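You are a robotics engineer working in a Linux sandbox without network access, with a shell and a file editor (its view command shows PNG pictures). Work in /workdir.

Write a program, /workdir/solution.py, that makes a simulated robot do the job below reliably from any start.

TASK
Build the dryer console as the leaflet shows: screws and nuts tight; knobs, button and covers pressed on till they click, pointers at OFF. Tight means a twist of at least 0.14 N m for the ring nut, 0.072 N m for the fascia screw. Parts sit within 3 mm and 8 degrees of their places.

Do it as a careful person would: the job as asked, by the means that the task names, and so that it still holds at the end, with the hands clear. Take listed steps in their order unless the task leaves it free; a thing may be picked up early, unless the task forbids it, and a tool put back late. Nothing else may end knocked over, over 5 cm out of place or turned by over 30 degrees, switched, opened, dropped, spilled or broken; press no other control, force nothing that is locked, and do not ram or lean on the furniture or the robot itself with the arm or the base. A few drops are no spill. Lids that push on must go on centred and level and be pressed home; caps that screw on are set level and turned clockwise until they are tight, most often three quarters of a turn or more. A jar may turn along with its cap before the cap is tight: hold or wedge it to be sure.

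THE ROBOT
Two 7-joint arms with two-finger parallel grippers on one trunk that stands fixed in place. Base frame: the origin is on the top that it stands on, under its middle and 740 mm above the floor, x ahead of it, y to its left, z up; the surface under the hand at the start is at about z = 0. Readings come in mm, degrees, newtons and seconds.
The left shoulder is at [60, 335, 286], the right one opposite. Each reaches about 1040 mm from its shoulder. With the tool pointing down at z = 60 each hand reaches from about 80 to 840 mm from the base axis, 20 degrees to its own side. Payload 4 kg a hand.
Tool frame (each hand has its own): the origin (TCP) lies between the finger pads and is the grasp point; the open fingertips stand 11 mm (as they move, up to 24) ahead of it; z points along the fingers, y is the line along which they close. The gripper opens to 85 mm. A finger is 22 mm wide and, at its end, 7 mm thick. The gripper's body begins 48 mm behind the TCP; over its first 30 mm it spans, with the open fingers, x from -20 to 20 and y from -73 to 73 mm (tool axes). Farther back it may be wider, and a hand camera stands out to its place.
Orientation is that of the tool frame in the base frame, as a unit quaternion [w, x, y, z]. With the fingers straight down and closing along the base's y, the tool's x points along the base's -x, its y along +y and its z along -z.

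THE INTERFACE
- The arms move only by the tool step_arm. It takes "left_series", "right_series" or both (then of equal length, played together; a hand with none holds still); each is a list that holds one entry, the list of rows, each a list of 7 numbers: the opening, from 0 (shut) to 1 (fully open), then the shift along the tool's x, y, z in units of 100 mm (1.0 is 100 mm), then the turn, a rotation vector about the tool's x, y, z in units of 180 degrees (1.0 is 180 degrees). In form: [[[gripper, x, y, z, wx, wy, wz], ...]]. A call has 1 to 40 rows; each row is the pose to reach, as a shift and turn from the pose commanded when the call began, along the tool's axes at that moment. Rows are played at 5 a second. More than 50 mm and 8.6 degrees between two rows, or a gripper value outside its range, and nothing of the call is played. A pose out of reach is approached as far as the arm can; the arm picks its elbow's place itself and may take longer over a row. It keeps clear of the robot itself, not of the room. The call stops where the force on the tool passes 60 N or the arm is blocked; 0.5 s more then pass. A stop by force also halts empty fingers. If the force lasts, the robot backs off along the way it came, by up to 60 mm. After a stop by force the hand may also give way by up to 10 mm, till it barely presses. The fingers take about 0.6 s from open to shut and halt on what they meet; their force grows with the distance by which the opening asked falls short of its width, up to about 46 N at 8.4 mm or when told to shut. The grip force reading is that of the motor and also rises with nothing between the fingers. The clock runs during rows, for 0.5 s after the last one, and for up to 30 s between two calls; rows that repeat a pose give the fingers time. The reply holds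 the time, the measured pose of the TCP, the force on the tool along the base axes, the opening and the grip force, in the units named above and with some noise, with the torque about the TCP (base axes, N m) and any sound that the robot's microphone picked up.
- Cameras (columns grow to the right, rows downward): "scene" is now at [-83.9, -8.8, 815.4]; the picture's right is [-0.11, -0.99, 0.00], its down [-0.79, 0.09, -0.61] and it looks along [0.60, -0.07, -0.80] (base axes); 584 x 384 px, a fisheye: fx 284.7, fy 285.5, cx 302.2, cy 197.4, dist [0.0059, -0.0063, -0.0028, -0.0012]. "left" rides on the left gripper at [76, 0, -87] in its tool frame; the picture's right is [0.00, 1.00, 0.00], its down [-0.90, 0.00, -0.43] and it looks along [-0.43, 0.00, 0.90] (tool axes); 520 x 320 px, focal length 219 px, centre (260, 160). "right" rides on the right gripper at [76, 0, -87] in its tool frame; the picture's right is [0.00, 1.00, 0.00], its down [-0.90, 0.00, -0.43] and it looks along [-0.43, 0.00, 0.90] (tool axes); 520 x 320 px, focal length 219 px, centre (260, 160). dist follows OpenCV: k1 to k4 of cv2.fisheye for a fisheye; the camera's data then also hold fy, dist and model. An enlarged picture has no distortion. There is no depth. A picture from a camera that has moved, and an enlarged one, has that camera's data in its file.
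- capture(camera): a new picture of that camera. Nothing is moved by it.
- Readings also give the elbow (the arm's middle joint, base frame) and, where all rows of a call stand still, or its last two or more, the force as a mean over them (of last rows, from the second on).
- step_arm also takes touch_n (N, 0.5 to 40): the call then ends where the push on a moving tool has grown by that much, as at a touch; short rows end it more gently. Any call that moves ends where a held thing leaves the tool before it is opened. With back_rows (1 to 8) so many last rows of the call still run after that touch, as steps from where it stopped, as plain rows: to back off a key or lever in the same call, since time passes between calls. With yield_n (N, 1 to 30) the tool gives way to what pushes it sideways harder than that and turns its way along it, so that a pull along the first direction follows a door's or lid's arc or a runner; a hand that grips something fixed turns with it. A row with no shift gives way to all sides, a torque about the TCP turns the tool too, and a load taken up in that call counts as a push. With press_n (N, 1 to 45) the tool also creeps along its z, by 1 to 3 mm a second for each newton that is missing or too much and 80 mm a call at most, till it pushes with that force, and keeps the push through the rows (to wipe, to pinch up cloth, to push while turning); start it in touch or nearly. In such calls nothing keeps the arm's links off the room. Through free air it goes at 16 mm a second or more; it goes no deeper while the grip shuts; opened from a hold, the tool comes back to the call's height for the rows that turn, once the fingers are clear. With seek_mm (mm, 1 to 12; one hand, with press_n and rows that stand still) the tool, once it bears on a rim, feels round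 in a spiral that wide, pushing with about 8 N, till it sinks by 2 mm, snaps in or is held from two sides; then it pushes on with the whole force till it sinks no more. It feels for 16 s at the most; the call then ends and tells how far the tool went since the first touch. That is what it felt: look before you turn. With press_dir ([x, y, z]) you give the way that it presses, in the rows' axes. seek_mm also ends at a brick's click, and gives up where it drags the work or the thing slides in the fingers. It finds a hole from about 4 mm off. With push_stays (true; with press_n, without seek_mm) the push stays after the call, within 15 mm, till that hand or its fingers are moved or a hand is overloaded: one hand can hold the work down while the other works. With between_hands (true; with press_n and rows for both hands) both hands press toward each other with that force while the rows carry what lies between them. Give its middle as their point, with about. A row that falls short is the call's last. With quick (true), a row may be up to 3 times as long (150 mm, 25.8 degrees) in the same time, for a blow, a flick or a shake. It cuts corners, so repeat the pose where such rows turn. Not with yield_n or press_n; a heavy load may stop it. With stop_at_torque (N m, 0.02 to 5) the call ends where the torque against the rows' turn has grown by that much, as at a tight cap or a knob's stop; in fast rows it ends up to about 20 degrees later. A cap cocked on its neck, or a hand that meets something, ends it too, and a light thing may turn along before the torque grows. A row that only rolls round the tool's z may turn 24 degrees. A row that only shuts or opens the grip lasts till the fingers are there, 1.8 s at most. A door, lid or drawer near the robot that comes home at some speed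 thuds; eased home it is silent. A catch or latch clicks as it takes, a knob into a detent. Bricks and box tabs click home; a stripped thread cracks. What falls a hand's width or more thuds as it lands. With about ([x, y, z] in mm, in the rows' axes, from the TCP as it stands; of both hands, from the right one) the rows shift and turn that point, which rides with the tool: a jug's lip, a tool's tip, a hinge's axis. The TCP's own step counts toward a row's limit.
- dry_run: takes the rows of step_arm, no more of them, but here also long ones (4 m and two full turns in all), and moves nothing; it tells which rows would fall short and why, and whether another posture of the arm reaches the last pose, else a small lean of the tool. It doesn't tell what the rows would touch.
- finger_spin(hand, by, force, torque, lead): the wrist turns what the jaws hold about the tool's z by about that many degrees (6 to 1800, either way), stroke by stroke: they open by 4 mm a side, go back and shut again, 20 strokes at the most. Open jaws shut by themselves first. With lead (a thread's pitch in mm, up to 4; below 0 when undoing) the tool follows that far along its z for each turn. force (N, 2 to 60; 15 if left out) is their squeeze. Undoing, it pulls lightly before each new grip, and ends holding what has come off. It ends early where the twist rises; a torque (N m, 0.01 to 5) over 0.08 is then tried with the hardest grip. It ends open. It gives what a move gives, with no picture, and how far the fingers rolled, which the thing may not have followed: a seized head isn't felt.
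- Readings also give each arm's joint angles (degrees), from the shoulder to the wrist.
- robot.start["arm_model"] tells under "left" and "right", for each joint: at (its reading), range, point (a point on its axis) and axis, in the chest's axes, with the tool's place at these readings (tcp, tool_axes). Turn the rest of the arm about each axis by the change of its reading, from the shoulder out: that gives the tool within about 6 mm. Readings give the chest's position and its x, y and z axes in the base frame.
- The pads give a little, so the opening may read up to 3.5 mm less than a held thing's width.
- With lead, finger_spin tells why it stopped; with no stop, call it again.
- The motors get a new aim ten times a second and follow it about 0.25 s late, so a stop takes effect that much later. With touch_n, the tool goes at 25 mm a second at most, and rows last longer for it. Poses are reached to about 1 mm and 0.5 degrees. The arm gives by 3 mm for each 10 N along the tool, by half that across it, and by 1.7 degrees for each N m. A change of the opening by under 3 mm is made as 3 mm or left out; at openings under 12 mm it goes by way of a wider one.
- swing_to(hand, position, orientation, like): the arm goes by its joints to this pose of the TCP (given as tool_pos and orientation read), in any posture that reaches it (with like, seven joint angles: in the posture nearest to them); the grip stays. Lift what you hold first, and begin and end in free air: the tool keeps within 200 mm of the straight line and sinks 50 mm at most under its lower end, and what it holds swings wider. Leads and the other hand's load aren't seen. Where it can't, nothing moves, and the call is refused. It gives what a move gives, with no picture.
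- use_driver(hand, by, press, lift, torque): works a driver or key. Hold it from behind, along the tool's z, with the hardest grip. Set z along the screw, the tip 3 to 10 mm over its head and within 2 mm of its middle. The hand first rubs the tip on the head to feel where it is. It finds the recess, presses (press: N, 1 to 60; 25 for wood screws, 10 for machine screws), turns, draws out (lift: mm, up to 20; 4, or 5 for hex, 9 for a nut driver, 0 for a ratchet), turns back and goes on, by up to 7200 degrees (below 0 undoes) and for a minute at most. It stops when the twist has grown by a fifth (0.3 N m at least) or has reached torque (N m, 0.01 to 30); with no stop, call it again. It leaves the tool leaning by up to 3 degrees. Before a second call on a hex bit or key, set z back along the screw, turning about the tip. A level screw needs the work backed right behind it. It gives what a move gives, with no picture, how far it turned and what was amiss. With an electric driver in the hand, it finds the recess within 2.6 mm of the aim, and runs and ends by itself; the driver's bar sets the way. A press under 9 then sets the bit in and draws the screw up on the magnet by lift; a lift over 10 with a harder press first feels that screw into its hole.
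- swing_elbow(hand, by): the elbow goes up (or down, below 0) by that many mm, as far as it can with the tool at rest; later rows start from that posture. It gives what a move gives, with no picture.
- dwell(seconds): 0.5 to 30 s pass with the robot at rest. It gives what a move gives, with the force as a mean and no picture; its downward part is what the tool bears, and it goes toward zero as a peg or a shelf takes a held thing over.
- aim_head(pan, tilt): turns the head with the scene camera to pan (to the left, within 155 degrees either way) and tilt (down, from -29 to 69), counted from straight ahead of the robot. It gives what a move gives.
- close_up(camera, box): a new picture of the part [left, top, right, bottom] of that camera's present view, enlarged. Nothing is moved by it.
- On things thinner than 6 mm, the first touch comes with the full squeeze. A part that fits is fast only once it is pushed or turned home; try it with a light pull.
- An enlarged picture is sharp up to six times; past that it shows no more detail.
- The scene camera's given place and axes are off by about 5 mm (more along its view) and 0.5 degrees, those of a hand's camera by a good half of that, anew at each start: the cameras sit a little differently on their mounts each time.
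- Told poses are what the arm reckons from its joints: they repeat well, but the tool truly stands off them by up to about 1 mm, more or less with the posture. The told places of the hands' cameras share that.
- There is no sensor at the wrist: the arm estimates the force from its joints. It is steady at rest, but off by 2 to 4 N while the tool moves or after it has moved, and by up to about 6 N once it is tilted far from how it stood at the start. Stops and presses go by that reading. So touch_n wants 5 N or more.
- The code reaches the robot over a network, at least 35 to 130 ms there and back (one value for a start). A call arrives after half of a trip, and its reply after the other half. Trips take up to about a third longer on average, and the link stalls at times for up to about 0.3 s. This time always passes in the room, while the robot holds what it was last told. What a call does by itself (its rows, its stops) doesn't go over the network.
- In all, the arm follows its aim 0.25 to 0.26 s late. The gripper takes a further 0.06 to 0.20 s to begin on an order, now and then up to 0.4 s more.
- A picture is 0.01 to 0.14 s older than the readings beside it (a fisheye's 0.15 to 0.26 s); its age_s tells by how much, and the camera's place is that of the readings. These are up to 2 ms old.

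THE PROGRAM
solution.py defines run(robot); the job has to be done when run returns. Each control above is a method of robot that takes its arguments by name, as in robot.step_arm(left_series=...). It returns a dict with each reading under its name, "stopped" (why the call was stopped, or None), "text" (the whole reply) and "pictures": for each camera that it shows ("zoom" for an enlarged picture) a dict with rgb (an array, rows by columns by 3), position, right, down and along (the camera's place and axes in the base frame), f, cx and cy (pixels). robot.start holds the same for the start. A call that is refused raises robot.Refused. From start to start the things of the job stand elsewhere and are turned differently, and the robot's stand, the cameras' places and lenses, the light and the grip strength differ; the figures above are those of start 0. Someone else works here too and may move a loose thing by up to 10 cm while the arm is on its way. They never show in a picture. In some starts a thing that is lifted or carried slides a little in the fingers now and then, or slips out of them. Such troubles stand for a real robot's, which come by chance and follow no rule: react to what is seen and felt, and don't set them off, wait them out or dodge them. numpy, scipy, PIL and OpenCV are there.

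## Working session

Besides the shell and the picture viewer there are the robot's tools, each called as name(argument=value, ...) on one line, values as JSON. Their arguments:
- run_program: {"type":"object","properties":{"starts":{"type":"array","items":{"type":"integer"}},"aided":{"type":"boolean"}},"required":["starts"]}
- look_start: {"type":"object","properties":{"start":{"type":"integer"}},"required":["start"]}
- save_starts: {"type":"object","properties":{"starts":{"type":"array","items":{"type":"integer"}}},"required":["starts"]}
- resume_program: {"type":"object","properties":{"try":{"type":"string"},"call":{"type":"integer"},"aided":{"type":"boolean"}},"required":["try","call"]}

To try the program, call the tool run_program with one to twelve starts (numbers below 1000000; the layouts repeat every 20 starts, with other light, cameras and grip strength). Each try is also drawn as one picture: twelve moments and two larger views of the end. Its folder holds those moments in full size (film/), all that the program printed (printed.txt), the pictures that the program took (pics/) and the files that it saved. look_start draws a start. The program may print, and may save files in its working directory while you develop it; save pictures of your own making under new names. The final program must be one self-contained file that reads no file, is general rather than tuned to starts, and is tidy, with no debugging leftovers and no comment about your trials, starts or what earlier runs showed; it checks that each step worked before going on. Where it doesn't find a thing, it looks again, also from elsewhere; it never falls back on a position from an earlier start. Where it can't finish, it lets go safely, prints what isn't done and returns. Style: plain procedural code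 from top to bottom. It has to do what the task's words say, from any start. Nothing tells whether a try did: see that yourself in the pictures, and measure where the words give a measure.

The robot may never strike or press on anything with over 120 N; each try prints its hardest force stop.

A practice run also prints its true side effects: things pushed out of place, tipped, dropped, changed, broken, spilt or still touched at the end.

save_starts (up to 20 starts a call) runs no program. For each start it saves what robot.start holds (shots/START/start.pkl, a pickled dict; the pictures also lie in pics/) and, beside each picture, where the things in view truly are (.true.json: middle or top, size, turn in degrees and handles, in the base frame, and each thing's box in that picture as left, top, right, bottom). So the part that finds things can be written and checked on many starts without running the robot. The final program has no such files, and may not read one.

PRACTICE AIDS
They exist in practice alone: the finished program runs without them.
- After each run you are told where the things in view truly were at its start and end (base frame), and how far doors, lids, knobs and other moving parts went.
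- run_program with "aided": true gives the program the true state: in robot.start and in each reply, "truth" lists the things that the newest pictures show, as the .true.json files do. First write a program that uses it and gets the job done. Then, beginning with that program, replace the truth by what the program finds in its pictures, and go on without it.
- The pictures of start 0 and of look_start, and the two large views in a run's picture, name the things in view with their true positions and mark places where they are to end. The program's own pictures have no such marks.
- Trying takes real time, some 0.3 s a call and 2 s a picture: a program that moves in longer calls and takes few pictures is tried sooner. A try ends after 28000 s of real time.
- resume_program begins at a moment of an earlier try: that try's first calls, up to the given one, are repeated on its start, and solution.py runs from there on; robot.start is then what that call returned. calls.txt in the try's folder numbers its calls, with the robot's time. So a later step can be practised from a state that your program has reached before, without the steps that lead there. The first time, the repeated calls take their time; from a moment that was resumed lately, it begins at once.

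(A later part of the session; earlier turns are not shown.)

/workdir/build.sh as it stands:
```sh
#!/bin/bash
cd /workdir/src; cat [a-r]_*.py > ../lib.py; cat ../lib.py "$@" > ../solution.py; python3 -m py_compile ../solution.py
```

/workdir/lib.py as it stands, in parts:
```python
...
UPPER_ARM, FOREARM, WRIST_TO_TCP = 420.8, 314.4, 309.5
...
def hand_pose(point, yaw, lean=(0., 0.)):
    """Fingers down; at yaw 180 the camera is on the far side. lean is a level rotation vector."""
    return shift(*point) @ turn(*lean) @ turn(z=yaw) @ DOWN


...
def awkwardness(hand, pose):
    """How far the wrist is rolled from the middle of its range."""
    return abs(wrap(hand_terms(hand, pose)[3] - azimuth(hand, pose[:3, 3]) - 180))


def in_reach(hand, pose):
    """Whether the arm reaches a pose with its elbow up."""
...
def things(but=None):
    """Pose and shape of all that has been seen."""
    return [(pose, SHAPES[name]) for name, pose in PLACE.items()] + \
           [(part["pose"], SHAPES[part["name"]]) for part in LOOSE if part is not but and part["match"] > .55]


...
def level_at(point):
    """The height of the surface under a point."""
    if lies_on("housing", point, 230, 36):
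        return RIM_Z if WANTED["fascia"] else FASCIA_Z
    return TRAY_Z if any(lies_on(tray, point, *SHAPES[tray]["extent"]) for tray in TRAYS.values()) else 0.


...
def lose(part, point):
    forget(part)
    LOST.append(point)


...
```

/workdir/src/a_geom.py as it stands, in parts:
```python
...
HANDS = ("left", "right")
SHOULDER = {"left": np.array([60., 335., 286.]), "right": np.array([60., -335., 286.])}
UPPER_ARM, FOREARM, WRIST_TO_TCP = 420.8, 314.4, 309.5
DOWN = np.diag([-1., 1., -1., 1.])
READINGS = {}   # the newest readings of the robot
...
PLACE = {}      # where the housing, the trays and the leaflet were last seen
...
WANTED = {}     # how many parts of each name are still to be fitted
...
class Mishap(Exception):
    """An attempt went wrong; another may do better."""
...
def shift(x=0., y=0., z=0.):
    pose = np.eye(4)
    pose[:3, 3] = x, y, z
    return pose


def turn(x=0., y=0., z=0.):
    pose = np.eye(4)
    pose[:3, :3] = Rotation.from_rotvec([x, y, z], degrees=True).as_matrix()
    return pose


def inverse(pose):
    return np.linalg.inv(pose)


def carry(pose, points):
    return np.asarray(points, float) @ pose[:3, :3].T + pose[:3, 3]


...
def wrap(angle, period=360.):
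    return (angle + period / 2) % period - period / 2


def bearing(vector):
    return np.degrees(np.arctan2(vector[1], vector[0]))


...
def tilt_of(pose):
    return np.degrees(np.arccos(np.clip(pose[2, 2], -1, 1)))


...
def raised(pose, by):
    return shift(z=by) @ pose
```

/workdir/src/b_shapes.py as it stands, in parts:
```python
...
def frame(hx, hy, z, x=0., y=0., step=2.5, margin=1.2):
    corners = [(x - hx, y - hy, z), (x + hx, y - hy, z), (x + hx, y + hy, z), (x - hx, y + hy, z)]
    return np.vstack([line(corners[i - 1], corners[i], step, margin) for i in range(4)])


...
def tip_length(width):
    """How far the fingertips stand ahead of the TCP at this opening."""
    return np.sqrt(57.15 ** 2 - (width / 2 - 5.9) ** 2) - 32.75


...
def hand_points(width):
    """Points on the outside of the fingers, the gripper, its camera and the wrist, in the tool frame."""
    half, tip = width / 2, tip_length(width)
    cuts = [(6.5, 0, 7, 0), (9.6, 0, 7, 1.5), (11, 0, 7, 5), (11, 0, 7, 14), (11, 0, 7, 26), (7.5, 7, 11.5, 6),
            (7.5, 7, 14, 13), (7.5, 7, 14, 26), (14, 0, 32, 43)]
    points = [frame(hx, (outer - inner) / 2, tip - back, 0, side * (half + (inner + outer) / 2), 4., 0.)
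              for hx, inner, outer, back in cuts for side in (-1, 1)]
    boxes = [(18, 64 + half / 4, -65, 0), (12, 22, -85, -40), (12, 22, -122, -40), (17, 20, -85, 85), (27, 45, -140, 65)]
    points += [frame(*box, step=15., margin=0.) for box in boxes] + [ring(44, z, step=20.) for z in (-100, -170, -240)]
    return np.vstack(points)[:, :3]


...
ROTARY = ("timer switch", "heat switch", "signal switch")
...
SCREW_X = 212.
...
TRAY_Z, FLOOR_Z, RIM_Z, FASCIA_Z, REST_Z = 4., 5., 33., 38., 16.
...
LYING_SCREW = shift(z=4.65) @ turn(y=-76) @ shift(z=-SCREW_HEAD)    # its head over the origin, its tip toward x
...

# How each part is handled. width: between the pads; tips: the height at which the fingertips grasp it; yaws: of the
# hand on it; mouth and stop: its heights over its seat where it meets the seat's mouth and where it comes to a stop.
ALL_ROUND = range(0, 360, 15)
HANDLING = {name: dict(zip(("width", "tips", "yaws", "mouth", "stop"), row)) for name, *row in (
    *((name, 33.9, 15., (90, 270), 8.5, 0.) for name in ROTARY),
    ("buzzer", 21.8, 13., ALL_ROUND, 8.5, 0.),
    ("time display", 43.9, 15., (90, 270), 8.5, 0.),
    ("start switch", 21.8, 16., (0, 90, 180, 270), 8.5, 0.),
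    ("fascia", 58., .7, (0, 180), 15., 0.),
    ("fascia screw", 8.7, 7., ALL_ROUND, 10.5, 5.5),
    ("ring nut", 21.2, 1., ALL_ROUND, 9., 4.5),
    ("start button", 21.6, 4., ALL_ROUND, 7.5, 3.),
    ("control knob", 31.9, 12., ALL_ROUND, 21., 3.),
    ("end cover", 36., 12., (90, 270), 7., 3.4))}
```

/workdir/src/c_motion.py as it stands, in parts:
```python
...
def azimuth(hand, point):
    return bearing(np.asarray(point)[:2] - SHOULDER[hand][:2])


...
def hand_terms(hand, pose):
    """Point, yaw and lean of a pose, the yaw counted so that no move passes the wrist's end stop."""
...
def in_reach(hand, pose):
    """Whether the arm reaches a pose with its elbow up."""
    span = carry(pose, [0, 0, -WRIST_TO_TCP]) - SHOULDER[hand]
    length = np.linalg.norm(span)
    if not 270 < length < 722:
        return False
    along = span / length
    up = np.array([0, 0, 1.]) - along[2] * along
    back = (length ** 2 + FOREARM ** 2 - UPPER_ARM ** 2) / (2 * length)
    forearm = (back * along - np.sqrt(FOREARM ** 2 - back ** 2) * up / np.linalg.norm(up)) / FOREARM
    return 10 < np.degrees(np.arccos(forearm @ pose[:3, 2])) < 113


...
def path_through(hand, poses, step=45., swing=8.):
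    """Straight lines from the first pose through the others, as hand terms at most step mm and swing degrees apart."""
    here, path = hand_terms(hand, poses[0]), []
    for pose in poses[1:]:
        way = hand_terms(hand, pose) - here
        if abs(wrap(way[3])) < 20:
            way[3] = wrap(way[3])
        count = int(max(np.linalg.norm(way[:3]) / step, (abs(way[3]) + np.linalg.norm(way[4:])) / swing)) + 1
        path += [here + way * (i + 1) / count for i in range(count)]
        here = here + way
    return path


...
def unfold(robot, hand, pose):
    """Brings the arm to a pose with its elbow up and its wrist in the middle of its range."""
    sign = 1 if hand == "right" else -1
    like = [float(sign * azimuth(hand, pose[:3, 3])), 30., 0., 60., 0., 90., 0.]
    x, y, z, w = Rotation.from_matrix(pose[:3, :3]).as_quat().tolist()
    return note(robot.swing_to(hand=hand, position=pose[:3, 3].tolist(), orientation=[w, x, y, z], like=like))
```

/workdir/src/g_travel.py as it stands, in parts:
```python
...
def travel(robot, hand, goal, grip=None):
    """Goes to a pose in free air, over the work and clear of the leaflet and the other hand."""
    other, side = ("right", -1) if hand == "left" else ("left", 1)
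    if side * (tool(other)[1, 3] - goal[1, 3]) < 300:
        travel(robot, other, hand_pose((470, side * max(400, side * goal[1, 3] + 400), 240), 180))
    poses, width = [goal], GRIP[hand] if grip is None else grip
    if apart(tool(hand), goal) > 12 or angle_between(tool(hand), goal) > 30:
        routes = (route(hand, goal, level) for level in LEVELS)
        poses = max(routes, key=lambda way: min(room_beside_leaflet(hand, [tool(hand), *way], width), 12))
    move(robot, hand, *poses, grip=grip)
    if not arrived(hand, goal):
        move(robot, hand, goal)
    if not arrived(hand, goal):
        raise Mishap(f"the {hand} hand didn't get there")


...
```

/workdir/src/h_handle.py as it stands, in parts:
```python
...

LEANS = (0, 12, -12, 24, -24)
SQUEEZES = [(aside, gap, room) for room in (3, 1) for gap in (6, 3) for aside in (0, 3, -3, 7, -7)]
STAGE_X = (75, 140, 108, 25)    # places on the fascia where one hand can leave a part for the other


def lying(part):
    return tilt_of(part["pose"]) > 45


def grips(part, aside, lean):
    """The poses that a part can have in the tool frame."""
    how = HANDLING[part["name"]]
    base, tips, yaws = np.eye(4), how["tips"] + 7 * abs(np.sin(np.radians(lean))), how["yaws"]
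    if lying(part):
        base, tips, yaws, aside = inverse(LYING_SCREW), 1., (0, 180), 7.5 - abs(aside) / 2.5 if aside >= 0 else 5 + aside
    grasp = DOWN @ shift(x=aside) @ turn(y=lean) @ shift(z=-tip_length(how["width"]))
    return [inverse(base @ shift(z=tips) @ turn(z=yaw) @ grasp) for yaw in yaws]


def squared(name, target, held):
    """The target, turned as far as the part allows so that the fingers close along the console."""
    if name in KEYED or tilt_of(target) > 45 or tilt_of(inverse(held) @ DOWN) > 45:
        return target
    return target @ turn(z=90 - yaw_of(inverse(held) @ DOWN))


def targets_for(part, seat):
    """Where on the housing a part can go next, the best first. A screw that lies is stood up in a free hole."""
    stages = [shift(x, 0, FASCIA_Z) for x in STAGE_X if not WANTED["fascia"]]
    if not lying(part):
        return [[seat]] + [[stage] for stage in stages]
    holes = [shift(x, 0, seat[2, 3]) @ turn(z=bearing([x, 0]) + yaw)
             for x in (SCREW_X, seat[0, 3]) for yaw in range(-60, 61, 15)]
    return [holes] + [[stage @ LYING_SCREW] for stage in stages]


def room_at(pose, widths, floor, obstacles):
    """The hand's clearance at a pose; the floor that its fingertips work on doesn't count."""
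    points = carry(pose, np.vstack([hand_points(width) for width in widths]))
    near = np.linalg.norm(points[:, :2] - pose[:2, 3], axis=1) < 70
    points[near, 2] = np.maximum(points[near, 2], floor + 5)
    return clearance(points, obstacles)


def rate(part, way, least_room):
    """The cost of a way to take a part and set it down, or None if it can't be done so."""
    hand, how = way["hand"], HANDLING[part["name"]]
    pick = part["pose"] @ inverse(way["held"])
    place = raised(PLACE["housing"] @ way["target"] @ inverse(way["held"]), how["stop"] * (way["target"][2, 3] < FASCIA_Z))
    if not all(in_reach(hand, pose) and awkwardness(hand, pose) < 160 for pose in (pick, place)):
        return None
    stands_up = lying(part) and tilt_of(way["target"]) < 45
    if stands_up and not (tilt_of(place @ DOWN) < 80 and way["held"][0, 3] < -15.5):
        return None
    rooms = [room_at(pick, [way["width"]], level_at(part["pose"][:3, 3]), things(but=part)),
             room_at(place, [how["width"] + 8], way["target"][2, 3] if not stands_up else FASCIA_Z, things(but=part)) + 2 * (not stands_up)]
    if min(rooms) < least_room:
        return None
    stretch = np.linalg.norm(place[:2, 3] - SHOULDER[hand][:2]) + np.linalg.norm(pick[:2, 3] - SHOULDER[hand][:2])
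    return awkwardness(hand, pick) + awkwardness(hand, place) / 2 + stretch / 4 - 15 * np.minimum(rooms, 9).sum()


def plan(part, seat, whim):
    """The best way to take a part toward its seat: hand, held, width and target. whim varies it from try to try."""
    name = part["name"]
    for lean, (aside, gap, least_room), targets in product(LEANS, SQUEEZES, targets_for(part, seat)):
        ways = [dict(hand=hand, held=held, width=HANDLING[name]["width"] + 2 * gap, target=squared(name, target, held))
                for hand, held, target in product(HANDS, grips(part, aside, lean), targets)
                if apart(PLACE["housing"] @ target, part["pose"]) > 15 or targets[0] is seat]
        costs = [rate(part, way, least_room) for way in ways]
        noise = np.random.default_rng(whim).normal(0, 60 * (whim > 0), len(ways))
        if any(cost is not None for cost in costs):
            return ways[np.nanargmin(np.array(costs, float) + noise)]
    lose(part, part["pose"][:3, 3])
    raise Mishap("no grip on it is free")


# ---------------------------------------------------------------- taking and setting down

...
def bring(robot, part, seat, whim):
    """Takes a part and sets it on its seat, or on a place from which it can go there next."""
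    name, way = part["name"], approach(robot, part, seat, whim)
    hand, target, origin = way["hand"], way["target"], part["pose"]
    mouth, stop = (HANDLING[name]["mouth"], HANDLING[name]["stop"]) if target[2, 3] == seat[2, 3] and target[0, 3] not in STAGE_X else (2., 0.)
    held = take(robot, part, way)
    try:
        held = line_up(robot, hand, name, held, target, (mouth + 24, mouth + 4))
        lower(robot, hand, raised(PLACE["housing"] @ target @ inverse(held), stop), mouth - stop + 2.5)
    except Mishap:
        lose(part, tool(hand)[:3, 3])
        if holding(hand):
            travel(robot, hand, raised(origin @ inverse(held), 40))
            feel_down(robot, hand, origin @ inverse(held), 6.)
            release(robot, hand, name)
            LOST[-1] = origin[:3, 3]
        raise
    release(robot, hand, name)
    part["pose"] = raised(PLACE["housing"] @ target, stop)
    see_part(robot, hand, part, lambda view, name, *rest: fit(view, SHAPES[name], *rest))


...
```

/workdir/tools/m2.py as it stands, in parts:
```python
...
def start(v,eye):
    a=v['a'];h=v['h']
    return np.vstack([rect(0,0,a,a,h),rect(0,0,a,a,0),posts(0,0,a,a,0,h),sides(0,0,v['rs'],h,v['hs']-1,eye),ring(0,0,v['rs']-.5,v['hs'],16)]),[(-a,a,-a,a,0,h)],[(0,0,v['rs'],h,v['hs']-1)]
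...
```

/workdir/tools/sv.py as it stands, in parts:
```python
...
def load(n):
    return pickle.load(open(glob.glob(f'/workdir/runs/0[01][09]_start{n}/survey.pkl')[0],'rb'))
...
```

```bash
cd /workdir && python3 - <<'E'
p='src/b_shapes.py'; s=open(p).read()
a=s.index('# How each part is handled')
s=s[:a]+'''# How each part is handled. width: between the pads; tips: the height at which the fingertips grasp it; yaws: of the
# hand on it; asides: how far off the pads' middle it may be held; mouth and stop: its heights over its seat where it
# meets the seat's mouth and where it comes to a stop.
ALL_ROUND, ASIDES = range(0, 360, 15), (0, 3, -3, 7, -7)
HANDLING = {name: dict(zip(("width", "tips", "yaws", "asides", "mouth", "stop"), row), base=np.eye(4)) for name, *row in (
    *((name, 33.9, 15., (90, 270), ASIDES, 8.5, 0.) for name in ROTARY),
    ("buzzer", 21.8, 13., ALL_ROUND, ASIDES, 8.5, 0.),
    ("time display", 43.9, 15., (90, 270), ASIDES, 8.5, 0.),
    ("start switch", 21.8, 16., (0, 90, 180, 270), ASIDES, 8.5, 0.),
    ("fascia", 58., .7, (0, 180), ASIDES, 15., 0.),
    ("fascia screw", 8.7, 7., ALL_ROUND, ASIDES, 10.5, 5.5),
    ("ring nut", 21.2, 1., ALL_ROUND, ASIDES, 9., 4.5),
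    ("start button", 21.6, 4., ALL_ROUND, ASIDES, 7.5, 3.),
    ("control knob", 31.9, 12., ALL_ROUND, ASIDES, 21., 3.),
    ("end cover", 36., 13., (90, 270), (0, 14, -14, 24, -24), 7., 3.4))}
SCREW_ON_ITS_SIDE = HANDLING["fascia screw"] | dict(tips=1., yaws=(0, 180), asides=(7.5, 5, 9, 0, -7), base=inverse(LYING_SCREW))
'''
open(p,'w').write(s)

p='src/h_handle.py'; s=open(p).read()
a=s.index('LEANS = '); b=s.index('def squared')
s=s[:a]+'''LEANS = (0, 12, -12, 24, -24)
STAGE_X = (75, 140, 108, 25)    # places on the fascia where one hand can leave a part for the other


def lying(part):
    return tilt_of(part["pose"]) > 45


def handling(part):
    return SCREW_ON_ITS_SIDE if lying(part) else HANDLING[part["name"]]


def grips(how, aside, lean):
    """The poses that a part can have in the tool frame."""
    tips = how["tips"] + 7 * abs(np.sin(np.radians(lean)))
    grasp = DOWN @ shift(x=aside) @ turn(y=lean) @ shift(z=-tip_length(how["width"]))
    return [inverse(how["base"] @ shift(z=tips) @ turn(z=yaw) @ grasp) for yaw in how["yaws"]]


'''+s[b:]
a=s.index('def targets_for'); b=s.index('def room_at')
s=s[:a]+'''def choices(part, seat):
    """Where on the housing a part can go next, the best first, with the heights of mouth and stop there."""
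    how, seats = handling(part), [seat]
    if lying(part):
        seats = [shift(x, 0, seat[2, 3]) @ turn(z=bearing([x, 0]) + yaw) for x in {SCREW_X, seat[0, 3]} for yaw in range(-60, 61, 15)]
    stages = [shift(x, 0, FASCIA_Z) @ inverse(how["base"]) for x in STAGE_X]
    if WANTED["fascia"] or (level_at(part["pose"][:3, 3]) == FASCIA_Z and not lying(part)):
        stages = []
    return [(seats, how["mouth"], how["stop"])] + [([stage], 2., 0.) for stage in stages]


'''+s[b:]
a=s.index('def rate'); b=s.index('# ---------------------------------------------------------------- taking')
s=s[:a]+'''def rate(part, way, least_room):
    """The cost of a way to take a part and set it down; not a number if it can't be done so."""
    hand, width = way["hand"], handling(part)["width"]
    pick = part["pose"] @ inverse(way["held"])
    place = raised(PLACE["housing"] @ way["target"] @ inverse(way["held"]), way["stop"])
    if not all(in_reach(hand, pose) and awkwardness(hand, pose) < 160 for pose in (pick, place)):
        return np.nan
    stands_up = tilt_of(place @ DOWN) > 45
    if stands_up and not (tilt_of(place @ DOWN) < 80 and way["held"][0, 3] < -15.5):
        return np.nan
    rooms = [room_at(pick, way["width"], level_at(part["pose"][:3, 3]), things(but=part)),
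             room_at(place, width + 8, level_at(place[:3, 3]) * (not WANTED["fascia"]), things(but=part)) + 2 * (not stands_up)]
    stretch = sum(np.linalg.norm(pose[:2, 3] - SHOULDER[hand][:2]) for pose in (pick, place))
    cost = awkwardness(hand, pick) + awkwardness(hand, place) / 2 + stretch / 4 - 15 * np.minimum(rooms, 9).sum()
    return cost if min(rooms) > least_room else np.nan


def plan(part, seat, whim):
    """The best way to take a part toward its seat. whim varies the choice from try to try."""
    how = handling(part)
    for lean, least_room, (targets, mouth, stop), gap, aside in product(LEANS, (2.5, .5), choices(part, seat), (6, 3), how["asides"]):
        ways = [dict(hand=hand, held=held, width=how["width"] + 2 * gap, target=squared(part["name"], target, held), mouth=mouth, stop=stop)
                for hand, held, target in product(HANDS, grips(how, aside, lean), targets)]
        costs = np.array([rate(part, way, least_room) for way in ways])
        if not np.isnan(costs).all():
            return ways[np.nanargmin(costs + np.random.default_rng(whim).normal(0, 60 * (whim > 0), len(ways)))]
    lose(part, part["pose"][:3, 3])
    raise Mishap("no grip on it is free")


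'''+s[b:]
s=s.replace('''def room_at(pose, widths, floor, obstacles):''','''def room_at(pose, width, floor, obstacles):''')
s=s.replace('''carry(pose, np.vstack([hand_points(width) for width in widths]))''','''carry(pose, hand_points(width))''')
s=s.replace('''    hand, target, origin = way["hand"], way["target"], part["pose"]
    mouth, stop = (HANDLING[name]["mouth"], HANDLING[name]["stop"]) if target[2, 3] == seat[2, 3] and target[0, 3] not in STAGE_X else (2., 0.)
''','''    hand, target, mouth, stop, origin = way["hand"], way["target"], way["mouth"], way["stop"], part["pose"]
''')
s=s.replace('''    hand, how = way["hand"], HANDLING[part["name"]]
    grasp''','''    hand, how = way["hand"], handling(part)
    grasp''')
open(p,'w').write(s)
E
sed -i "s/HANDLING\[name\]\['stop'\]\*(.*STAGE_X))/w['stop'])/" /tmp/t8.py; ./build.sh z_dev.py; python3 /tmp/t8.py 0 | tail -16; python3 /tmp/t8.py 1 | tail -32
```

```text
start switch right 33.8 [ 555. -429.   44.  186.    0.    0.] -> [168.   0.   5.   0.   0.   0.] [480.  34.  45. 189.   0.   0.] 0.0s
fascia right 70.0 [ 672. -125.   37.  273.   -0.   -1.] -> [ 0.  0. 33.  0.  0.  0.] [ 507. -132.   53.  279.    0.    0.] 0.0s
fascia screw right 20.7 [292. 201.  25. 339.  -0.  -0.] -> [212.   0.  28.   0.   0.  60.] [456.  83.  52. 159. -27. -71.] 0.1s
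fascia screw right 20.7 [473.  77.  64. 219.   0.   0.] -> [-212.    0.   28.    0.    0.   30.] [ 540. -342.   59.  189.    0.    0.] 0.1s
fascia screw left 20.7 [392. 150.  29. 150.   0.   0.] -> [ 87.   0.  40.   0. -76.   0.] [495. -58.  63.  99.   0.  -0.] 1.5s
fascia screw left 20.7 [496. -66.  63.  99.   0.  -0.] -> [212.   0.  28.   0.   0.  15.] [466.  94.  52. 114. -69. -31.] 0.1s
ring nut left 33.2 [627. 233.  29. 180.   0.   0.] -> [75.  0. 38.  0.  0.  0.] [495. -58.  63. 189.   0.   0.] 0.2s
ring nut right 33.2 [495. -58.  63. 219.   0.   0.] -> [-155.    0.   38.    0.    0.  -30.] [ 531. -286.   63.  189.    0.    0.] 0.1s
ring nut right 33.2 [496. 222.  29. 225.   0.   0.] -> [-82.   0.  38.   0.   0. -45.] [ 520. -213.   63.  189.    0.    0.] 0.3s
ring nut left 33.2 [561. 227.  29. 150.   0.   0.] -> [-9.  0. 38.  0.  0. 30.] [ 508. -141.   63.  189.    0.    0.] 0.1s
start button left 33.6 [413. 201.  32. 165.   0.   0.] -> [168.   0.  40.   0.   0.  15.] [480.  34.  69. 189.   0.   0.] 0.3s
control knob right 43.9 [566. 171.  40. 259.   0.   0.] -> [-155.    0.   40.    0.    0.    0.] [ 531. -286.   76.  264.    0.    0.] 0.1s
control knob left 43.9 [629. 178.  40. 153.   0.   0.] -> [-82.   0.  40.   0.   0.   0.] [ 517. -212.   76.  159.    0.    0.] 0.1s
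control knob left 43.9 [500. 165.  40. 113.   0.   0.] -> [-9.  0. 40.  0.  0.  0.] [ 508. -141.   76.  114.    0.    0.] 0.2s
end cover right 48.0 [ 466. -437.   40.  186.    0.    0.] -> [-212.    0.   26.    0.    0.    0.] [ 540. -342.   62.  189.    0.    0.] 0.0s
end cover right 48.0 [ 489. -521.   41.  186.    3.   -0.] -> [212.   0.  26.   0.   0.   0.] [487.  79.  62. 189.   0.   0.] 0.0s
timer switch right 45.9 [ 596. -565.   42.  180.    0.    0.] -> [-155.    0.    5.    0.    0.    0.] [ 500. -317.   43.  179.    0.    0.] 0.0s
heat switch right 45.9 [ 524. -564.   42.  180.    0.    0.] -> [-82.   0.   5.   0.   0.   0.] [ 501. -244.   43.  179.    0.    0.] 0.0s
signal switch right 45.9 [ 668. -565.   42.  180.    0.    0.] -> [-9.  0.  5.  0.  0.  0.] [ 502. -170.   43.  179.    0.    0.] 0.0s
buzzer right 33.8 [ 669. -479.   41.  165.    0.    0.] -> [48.  0.  5.  0.  0. 15.] [ 502. -113.   42.  179.    0.    0.] 0.1s
time display right 55.9 [ 596. -480.   41.  180.    0.    0.] -> [108.   0.   5.   0.   0.   0.] [503. -53.  42. 179.   0.   0.] 0.0s
start switch right 33.8 [ 524. -479.   44.  181.    0.    0.] -> [168.   0.   5.   0.   0.   0.] [503.   7.  45. 179.   0.   0.] 0.0s
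fascia right 70.0 [ 640. -166.   38.  260.   -1.   -0.] -> [ 0.  0. 33.  0.  0.  0.] [ 502. -162.   53.  269.    0.    0.] 0.0s
fascia screw right 20.7 [292. 201.  25. 339.  -0.  -0.] -> [-212.    0.   28.    0.    0.  120.] [ 484. -383.   52.  209.   37.  -66.] 0.1s
fascia screw no grip on it is free 8.109965085983276
ring nut left 33.2 [618. 222.  29. 150.   0.   0.] -> [75.  0. 38.  0.  0. 30.] [502. -87.  63. 179.   0.   0.] 0.2s
ring nut right 33.2 [502. -87.  63. 209.   0.   0.] -> [-155.    0.   38.    0.    0.    0.] [ 500. -317.   63.  179.    0.    0.] 0.1s
ring nut left 33.2 [685. 223.  29. 180.   0.   0.] -> [75.  0. 38.  0.  0.  0.] [502. -87.  63. 179.   0.   0.] 0.2s
ring nut right 33.2 [502. -87.  63. 209.   0.   0.] -> [-82.   0.  38.   0.   0. -30.] [ 501. -244.   63.  179.    0.    0.] 0.1s
ring nut left 33.2 [553. 221.  29. 150.   0.   0.] -> [-9.  0. 38.  0.  0. 30.] [ 502. -170.   63.  179.    0.    0.] 0.1s
start button right 33.6 [443. 160.  32. 315.   0.   0.] -> [ 168.    0.   40.   -0.   -0. -135.] [506.   7.  69. 179.   0.   0.] 13.4s
control knob right 43.9 [553. 165.  40. 255.   0.   0.] -> [-155.    0.   40.    0.    0.    0.] [ 500. -317.   76.  254.    0.    0.] 0.1s
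control knob left 43.9 [619. 165.  40. 104.   0.   0.] -> [75.  0. 38.  0.  0.  0.] [502. -87.  74. 104.   0.   0.] 0.1s
control knob right 43.9 [502. -87.  74. 209.   0.   0.] -> [-82.   0.  40.   0.   0.   0.] [ 501. -244.   76.  209.    0.    0.] 0.1s
control knob left 43.9 [685. 166.  40. 120.   0.   0.] -> [-9.  0. 40.  0.  0.  0.] [ 502. -170.   76.  119.    0.    0.] 0.1s
end cover right 48.0 [ 370. -454.   36.  246.    8.   -0.] -> [-212.    0.   26.    0.    0.    0.] [ 500. -374.   62.  179.    0.    0.] 0.0s
end cover right 48.0 [ 450. -562.   41.  179.    2.    2.] -> [212.   0.  26.   0.   0.   0.] [518.  50.  62. 179.   0.   0.] 0.0s
```

```bash
cd /workdir && grep -h "step_arm" runs/013_start0/log.txt | sed -n '4,8p' | cut -c1-200; grep -h "step_arm l" runs/019_start0/log.txt | cut -c1-170 | head -24
```

```text
5 t=144.8 rt=11 step_arm r 1  [672.2, -125.1, 36.0] F [1.2, -1.6, -1.5] w 58.0 45.5 j [6, 65, -32, 56, 32, 66, 58] 
6 t=146.8 rt=14 step_arm r 7  [506.5, -132.0, 90.8] F [2.1, -0.2, -1.2] w 58.0 45.5 j [1, 44, -37, 95, 32, 51, 48] 
8 t=148.2 rt=17 step_arm r 3  [506.5, -131.4, 66.6] F [2.6, -1.6, -2.3] w 58.0 45.6 j [2, 46, -35, 96, 34, 48, 47] 
10 t=149.2 rt=20 step_arm r 1  [506.8, -131.5, 66.7] F [2.7, -1.5, -2.3] w 58.0 45.6 j [2, 46, -35, 96, 34, 48, 47] 
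11 t=150.3 rt=22 step_arm r 1 {'touch_n': 8} [507.3, -132.5, 53.3] F [1.8, -2.7, 5.3] w 58.0 45.4 j [3, 47, -34, 96, 35, 47, 47] 
2 t=172.2 rt=8 step_arm l 20  [345.7, 234.5, 153.8] F [-0.6, 1.0, -1.0] w 29.7 0.1 j [-28, 21, -59, 126, 28, 44, 100] 
3 t=174.8 rt=12 step_arm l 9  [292.8, 201.1, 56.7] F [-1.9, 0.8, 2.4] w 29.7 0.1 j [-9, 36, -52, 138, 60, 32, 109] 
5 t=176.2 rt=16 step_arm l 1  [292.9, 201.3, 31.1] F [0.0, 1.0, 0.8] w 16.8 0.1 j [-3, 39, -44, 139, 69, 29, 100] 
6 t=177.4 rt=18 step_arm l 1 {'touch_n': 6} [293.3, 201.6, 24.4] F [0.0, 0.0, 2.8] w 16.8 0.1 j [-2, 40, -43, 139, 72, 28, 98] STOP stopped in row 1 (left hand): the forc
7 t=178.2 rt=19 step_arm l 1  [293.3, 201.4, 25.5] F [-1.7, 1.1, 0.2] w 16.8 0.1 j [-2, 40, -43, 139, 72, 28, 98] 
8 t=179.4 rt=22 step_arm l 1  [293.3, 201.4, 25.5] F [-1.7, 1.2, 0.3] w 8.7 46.4 j [-2, 40, -43, 139, 72, 28, 98] 
9 t=180.5 rt=26 step_arm l 3  [293.1, 201.8, 125.4] F [0.0, 1.5, -1.5] w 8.7 46.3 j [-24, 30, -70, 132, 42, 45, 125] 
11 t=185.8 rt=40 step_arm l 23  [477.6, 94.9, 143.1] F [-1.6, 1.7, 0.4] w 8.7 46.0 j [-45, 88, -71, 99, 0, 45, 104] 
12 t=186.8 rt=43 step_arm l 2  [476.9, 94.5, 73.1] F [-2.7, 1.2, 3.0] w 8.7 45.8 j [-44, 94, -67, 96, 4, 44, 108] 
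14 t=187.7 rt=46 step_arm l 1  [476.3, 94.2, 65.1] F [-1.5, 1.7, 2.3] w 8.7 46.1 j [-43, 94, -66, 95, 5, 44, 108] 
16 t=188.6 rt=48 step_arm l 1  [477.0, 93.2, 64.9] F [-1.4, 2.0, 2.4] w 8.7 45.8 j [-44, 95, -67, 95, 4, 44, 108] 
17 t=189.6 rt=52 step_arm l 1 {'touch_n': 6} [476.7, 93.6, 55.8] F [-1.3, 0.7, 7.2] w 8.7 45.3 j [-44, 96, -66, 95, 5, 44, 109] 
19 t=191.3 rt=56 step_arm l 2  [476.7, 93.6, 55.8] F [-1.1, 0.9, 3.2] w 23.5 0.0 j [-44, 96, -66, 95, 5, 44, 109] 
21 t=192.4 rt=58 step_arm l 2  [476.6, 94.0, 124.4] F [-0.5, 2.5, -0.5] w 23.5 0.0 j [-44, 89, -70, 98, 2, 44, 104] 
22 t=197.8 rt=69 step_arm l 24  [474.3, 76.1, 100.6] F [-0.3, 1.3, 0.9] w 23.5 0.2 j [32, 37, 1, 95, -1, 48, -41] 
```

```bash
cd /workdir && python3 - <<'E'
p='src/c_motion.py'; s=open(p).read()
s=s.replace('''    here, path = hand_terms(hand, poses[0]), []
    for pose in poses[1:]:
        way = hand_terms(hand, pose) - here
        if abs(wrap(way[3])) < 20:
''','''    here, path = hand_terms(hand, poses[0]), []
    roll, wrist = here[3] - azimuth(hand, here) - 180, -SIDE[hand] * READINGS[hand + "_joint angles"][6]
    if abs(roll) > 130 and roll * wrist < 0:
        here[3] -= 360 * np.sign(roll)
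    for pose in poses[1:]:
        way = hand_terms(hand, pose) - here
        if abs(wrap(way[3])) < 35:
''')
s=s.replace('''    sign = 1 if hand == "right" else -1
    like = [float(sign * azimuth(hand, pose[:3, 3])),''','''    like = [float(-SIDE[hand] * azimuth(hand, pose[:3, 3])),''')
open(p,'w').write(s)
p='src/a_geom.py'; s=open(p).read()
s=s.replace('''SHOULDER = {''','''SIDE = {"left": 1, "right": -1}
SHOULDER = {''')
open(p,'w').write(s)
p='src/b_shapes.py'; s=open(p).read()
s=s.replace("for z in (-100, -170, -240)]","for z in range(-100, -350, -60)]")
open(p,'w').write(s)
p='src/g_travel.py'; s=open(p).read()
s=s.replace('''    other, side = ("right", -1) if hand == "left" else ("left", 1)
''','''    other, side = "right" if hand == "left" else "left", -SIDE[hand]
''')
open(p,'w').write(s)
p='src/h_handle.py'; s=open(p).read()
s=s.replace('''in_reach(hand, pose) and awkwardness(hand, pose) < 160 for''','''in_reach(hand, pose) for''')
s=s.replace('''not (tilt_of(place @ DOWN) < 80 and way["held"][0, 3] < -15.5):''','''not (tilt_of(place @ DOWN) < 80 and way["held"][0, 3] < -15.5 and way["target"][0, 3] * SIDE[hand] > 0):''')
s=s.replace("for yaw in range(-60, 61, 15)]","for yaw in range(-50, 51, 10)]")
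s=s.replace("+ stretch / 4 -","+ stretch / 2 -")
open(p,'w').write(s)
E
./build.sh z_dev.py; python3 /tmp/t8.py 0 | tail -16
```

```text
time display right 55.9 [ 626. -421.   41.  186.    0.    0.] -> [108.   0.   5.   0.   0.   0.] [490. -26.  42. 189.   0.   0.] 0.0s
start switch right 33.8 [ 555. -429.   44.  186.    0.    0.] -> [168.   0.   5.   0.   0.   0.] [480.  34.  45. 189.   0.   0.] 0.0s
fascia right 70.0 [ 672. -125.   37.  273.   -0.   -1.] -> [ 0.  0. 33.  0.  0.  0.] [ 507. -132.   53.  279.    0.    0.] 0.0s
fascia screw right 20.7 [292. 201.  25. 339.  -0.  -0.] -> [-212.    0.   28.    0.    0.  170.] [ 540. -360.   52.  269.   76.   -1.] 0.0s
fascia screw left 20.7 [392. 150.  29. 150.   0.   0.] -> [ 87.   0.  40.   0. -76.   0.] [495. -58.  63.  99.   0.  -0.] 1.7s
fascia screw left 20.7 [496. -66.  63.  99.   0.  -0.] -> [212.   0.  28.   0.   0.  20.] [464.  93.  52. 119. -66. -37.] 0.1s
ring nut left 33.2 [627. 233.  29. 180.   0.   0.] -> [75.  0. 38.  0.  0.  0.] [495. -58.  63. 189.   0.   0.] 0.2s
ring nut right 33.2 [495. -58.  63. 219.   0.   0.] -> [-155.    0.   38.    0.    0.  -30.] [ 531. -286.   63.  189.    0.    0.] 0.1s
ring nut right 33.2 [496. 222.  29. 225.   0.   0.] -> [-82.   0.  38.   0.   0. -45.] [ 520. -213.   63.  189.    0.    0.] 0.3s
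ring nut left 33.2 [561. 227.  29. 150.   0.   0.] -> [-9.  0. 38.  0.  0. 30.] [ 508. -141.   63.  189.    0.    0.] 0.1s
start button left 33.6 [413. 201.  32. 165.   0.   0.] -> [168.   0.  40.   0.   0.  15.] [480.  34.  69. 189.   0.   0.] 0.3s
control knob right 43.9 [566. 171.  40. 259.   0.   0.] -> [-155.    0.   40.    0.    0.    0.] [ 531. -286.   76.  264.    0.    0.] 0.1s
control knob left 43.9 [629. 178.  40. 333.   0.   0.] -> [-82.   0.  40.   0.   0.   0.] [ 517. -212.   76.  -21.    0.    0.] 0.1s
control knob left 43.9 [500. 165.  40. 113.   0.   0.] -> [-9.  0. 40.  0.  0.  0.] [ 508. -141.   76.  114.    0.    0.] 0.3s
end cover right 48.0 [ 466. -437.   40.  186.    0.    0.] -> [-212.    0.   26.    0.    0.    0.] [ 540. -342.   62.  189.    0.    0.] 0.0s
end cover right 48.0 [ 489. -521.   41.  186.    3.   -0.] -> [212.   0.  26.   0.   0.   0.] [487.  79.  62. 189.   0.   0.] 0.0s
```

```bash
cd /workdir && python3 - <<'E'
import pickle,numpy as np
from lib import *
s=pickle.load(open('shots/0/start.pkl','rb'))
m=s['arm_model']['left']; print([j['range'] for j in (m['joints'] if 'joints' in m else m)] if not isinstance(m,list) else m)
for p in ((292,201,25),(300,190,25),(260,150,25),(250,250,25)):
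    pose=hand_pose(p,339); span=carry(pose,[0,0,-WRIST_TO_TCP])-SHOULDER['left']; print(p,np.linalg.norm(span),in_reach('left',pose))
E
```

```text
Traceback (most recent call last):
  File "<stdin>", line 4, in <module>
TypeError: string indices must be integers, not 'str'
```

```bash
cd /workdir && python3 - <<'E'
import pickle,numpy as np
from lib import *
s=pickle.load(open('shots/0/start.pkl','rb'))
m=s['arm_model']['left']; print(m['range'])
for p in ((292,201,25),(300,190,25),(260,150,25),(250,250,25)):
    pose=hand_pose(p,339); span=carry(pose,[0,0,-WRIST_TO_TCP])-SHOULDER['left']; print(p,np.linalg.norm(span),in_reach('left',pose))
for j4 in (140,143,145,147): print(j4,np.sqrt(420.8**2+314.4**2+2*420.8*314.4*np.cos(np.radians(j4))))
E
```

```text
[[-175.0, 175.0], [-126.0, 126.0], [-175.0, 175.0], [2.0, 145.0], [-175.0, 175.0], [-117.0, 117.0], [-175.0, 175.0]]
(292, 201, 25) 272.27238200008463 False
(300, 190, 25) 284.565018932405 True
(260, 150, 25) 276.72594746427376 False
(250, 250, 25) 213.72236663484708 False
140 270.60187684748945
143 254.16886263186515
145 243.25532978147726
147 232.39744586674374
```

```bash
cd /workdir && python3 - <<'E'
p='src/c_motion.py'; s=open(p).read()
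s=s.replace("if not 270 < length < 722:","if not 255 < length < 722:")
s=s.replace("return 10 < np.degrees(np.arccos(forearm @ pose[:3, 2])) < 113","return np.degrees(np.arccos(np.clip(forearm @ pose[:3, 2], -1, 1))) < 113")
open(p,'w').write(s)
p='src/h_handle.py'; s=open(p).read()
s=s.replace('''def rate(part, way, least_room):''','''def rate(part, way, strict):''')
s=s.replace('''    if not all(in_reach(hand, pose) for pose in (pick, place)):
''','''    if not all(in_reach(hand, pose) and (awkwardness(hand, pose) < 130 or lying(part) or not strict) for pose in (pick, place)):
''')
s=s.replace("return cost if min(rooms) > least_room else np.nan","return cost if min(rooms) > (2.5 if strict else .5) else np.nan")
s=s.replace("for lean, least_room, (targets, mouth, stop), gap, aside in product(LEANS, (2.5, .5), choices","for lean, strict, (targets, mouth, stop), gap, aside in product(LEANS, (True, False), choices")
s=s.replace("rate(part, way, least_room)","rate(part, way, strict)")
open(p,'w').write(s)
E
./build.sh z_dev.py; python3 /tmp/t8.py 0 | tail -15
```

```text
fascia right 70.0 [ 672. -125.   37.  273.   -0.   -1.] -> [ 0.  0. 33.  0.  0.  0.] [ 507. -132.   53.  279.    0.    0.] 0.0s
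fascia screw left 20.7 [292. 201.  25. -21.  -0.  -0.] -> [212.   0.  28.   0.   0.  30.] [462.  91.  52. 129. -59. -48.] 0.1s
fascia screw right 20.7 [473.  77.  64. 219.   0.   0.] -> [-212.    0.   28.    0.    0.    0.] [ 540. -342.   59.  189.    0.    0.] 0.1s
fascia screw left 20.7 [392. 150.  29. 150.   0.   0.] -> [ 87.   0.  40.   0. -76.   0.] [495. -58.  63.  99.   0.  -0.] 1.8s
fascia screw left 20.7 [496. -66.  63.  99.   0.  -0.] -> [212.   0.  28.   0.   0.  30.] [462.  91.  52. 129. -59. -48.] 0.1s
ring nut left 33.2 [627. 233.  29. 180.   0.   0.] -> [75.  0. 38.  0.  0.  0.] [495. -58.  63. 189.   0.   0.] 0.1s
ring nut right 33.2 [495. -58.  63. 219.   0.   0.] -> [-155.    0.   38.    0.    0.  -30.] [ 531. -286.   63.  189.    0.    0.] 0.1s
ring nut right 33.2 [496. 222.  29. 225.   0.   0.] -> [-82.   0.  38.   0.   0. -45.] [ 520. -213.   63.  189.    0.    0.] 0.2s
ring nut left 33.2 [561. 227.  29. 150.   0.   0.] -> [-9.  0. 38.  0.  0. 30.] [ 508. -141.   63.  189.    0.    0.] 0.1s
start button left 33.6 [413. 201.  32. 165.   0.   0.] -> [168.   0.  40.   0.   0.  15.] [480.  34.  69. 189.   0.   0.] 0.2s
control knob right 43.9 [566. 171.  40. 259.   0.   0.] -> [-155.    0.   40.    0.    0.    0.] [ 531. -286.   76.  264.    0.    0.] 0.1s
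control knob left 43.9 [629. 178.  40. 153.   0.   0.] -> [-82.   0.  40.   0.   0.   0.] [ 517. -212.   76.  159.    0.    0.] 0.1s
control knob left 43.9 [500. 165.  40. 113.   0.   0.] -> [-9.  0. 40.  0.  0.  0.] [ 508. -141.   76.  114.    0.    0.] 0.2s
end cover right 48.0 [ 466. -437.   40.  186.    0.    0.] -> [-212.    0.   26.    0.    0.    0.] [ 540. -342.   62.  189.    0.    0.] 0.0s
end cover right 48.0 [ 489. -521.   41.  186.    3.   -0.] -> [212.   0.  26.   0.   0.   0.] [487.  79.  62. 189.   0.   0.] 0.0s
```

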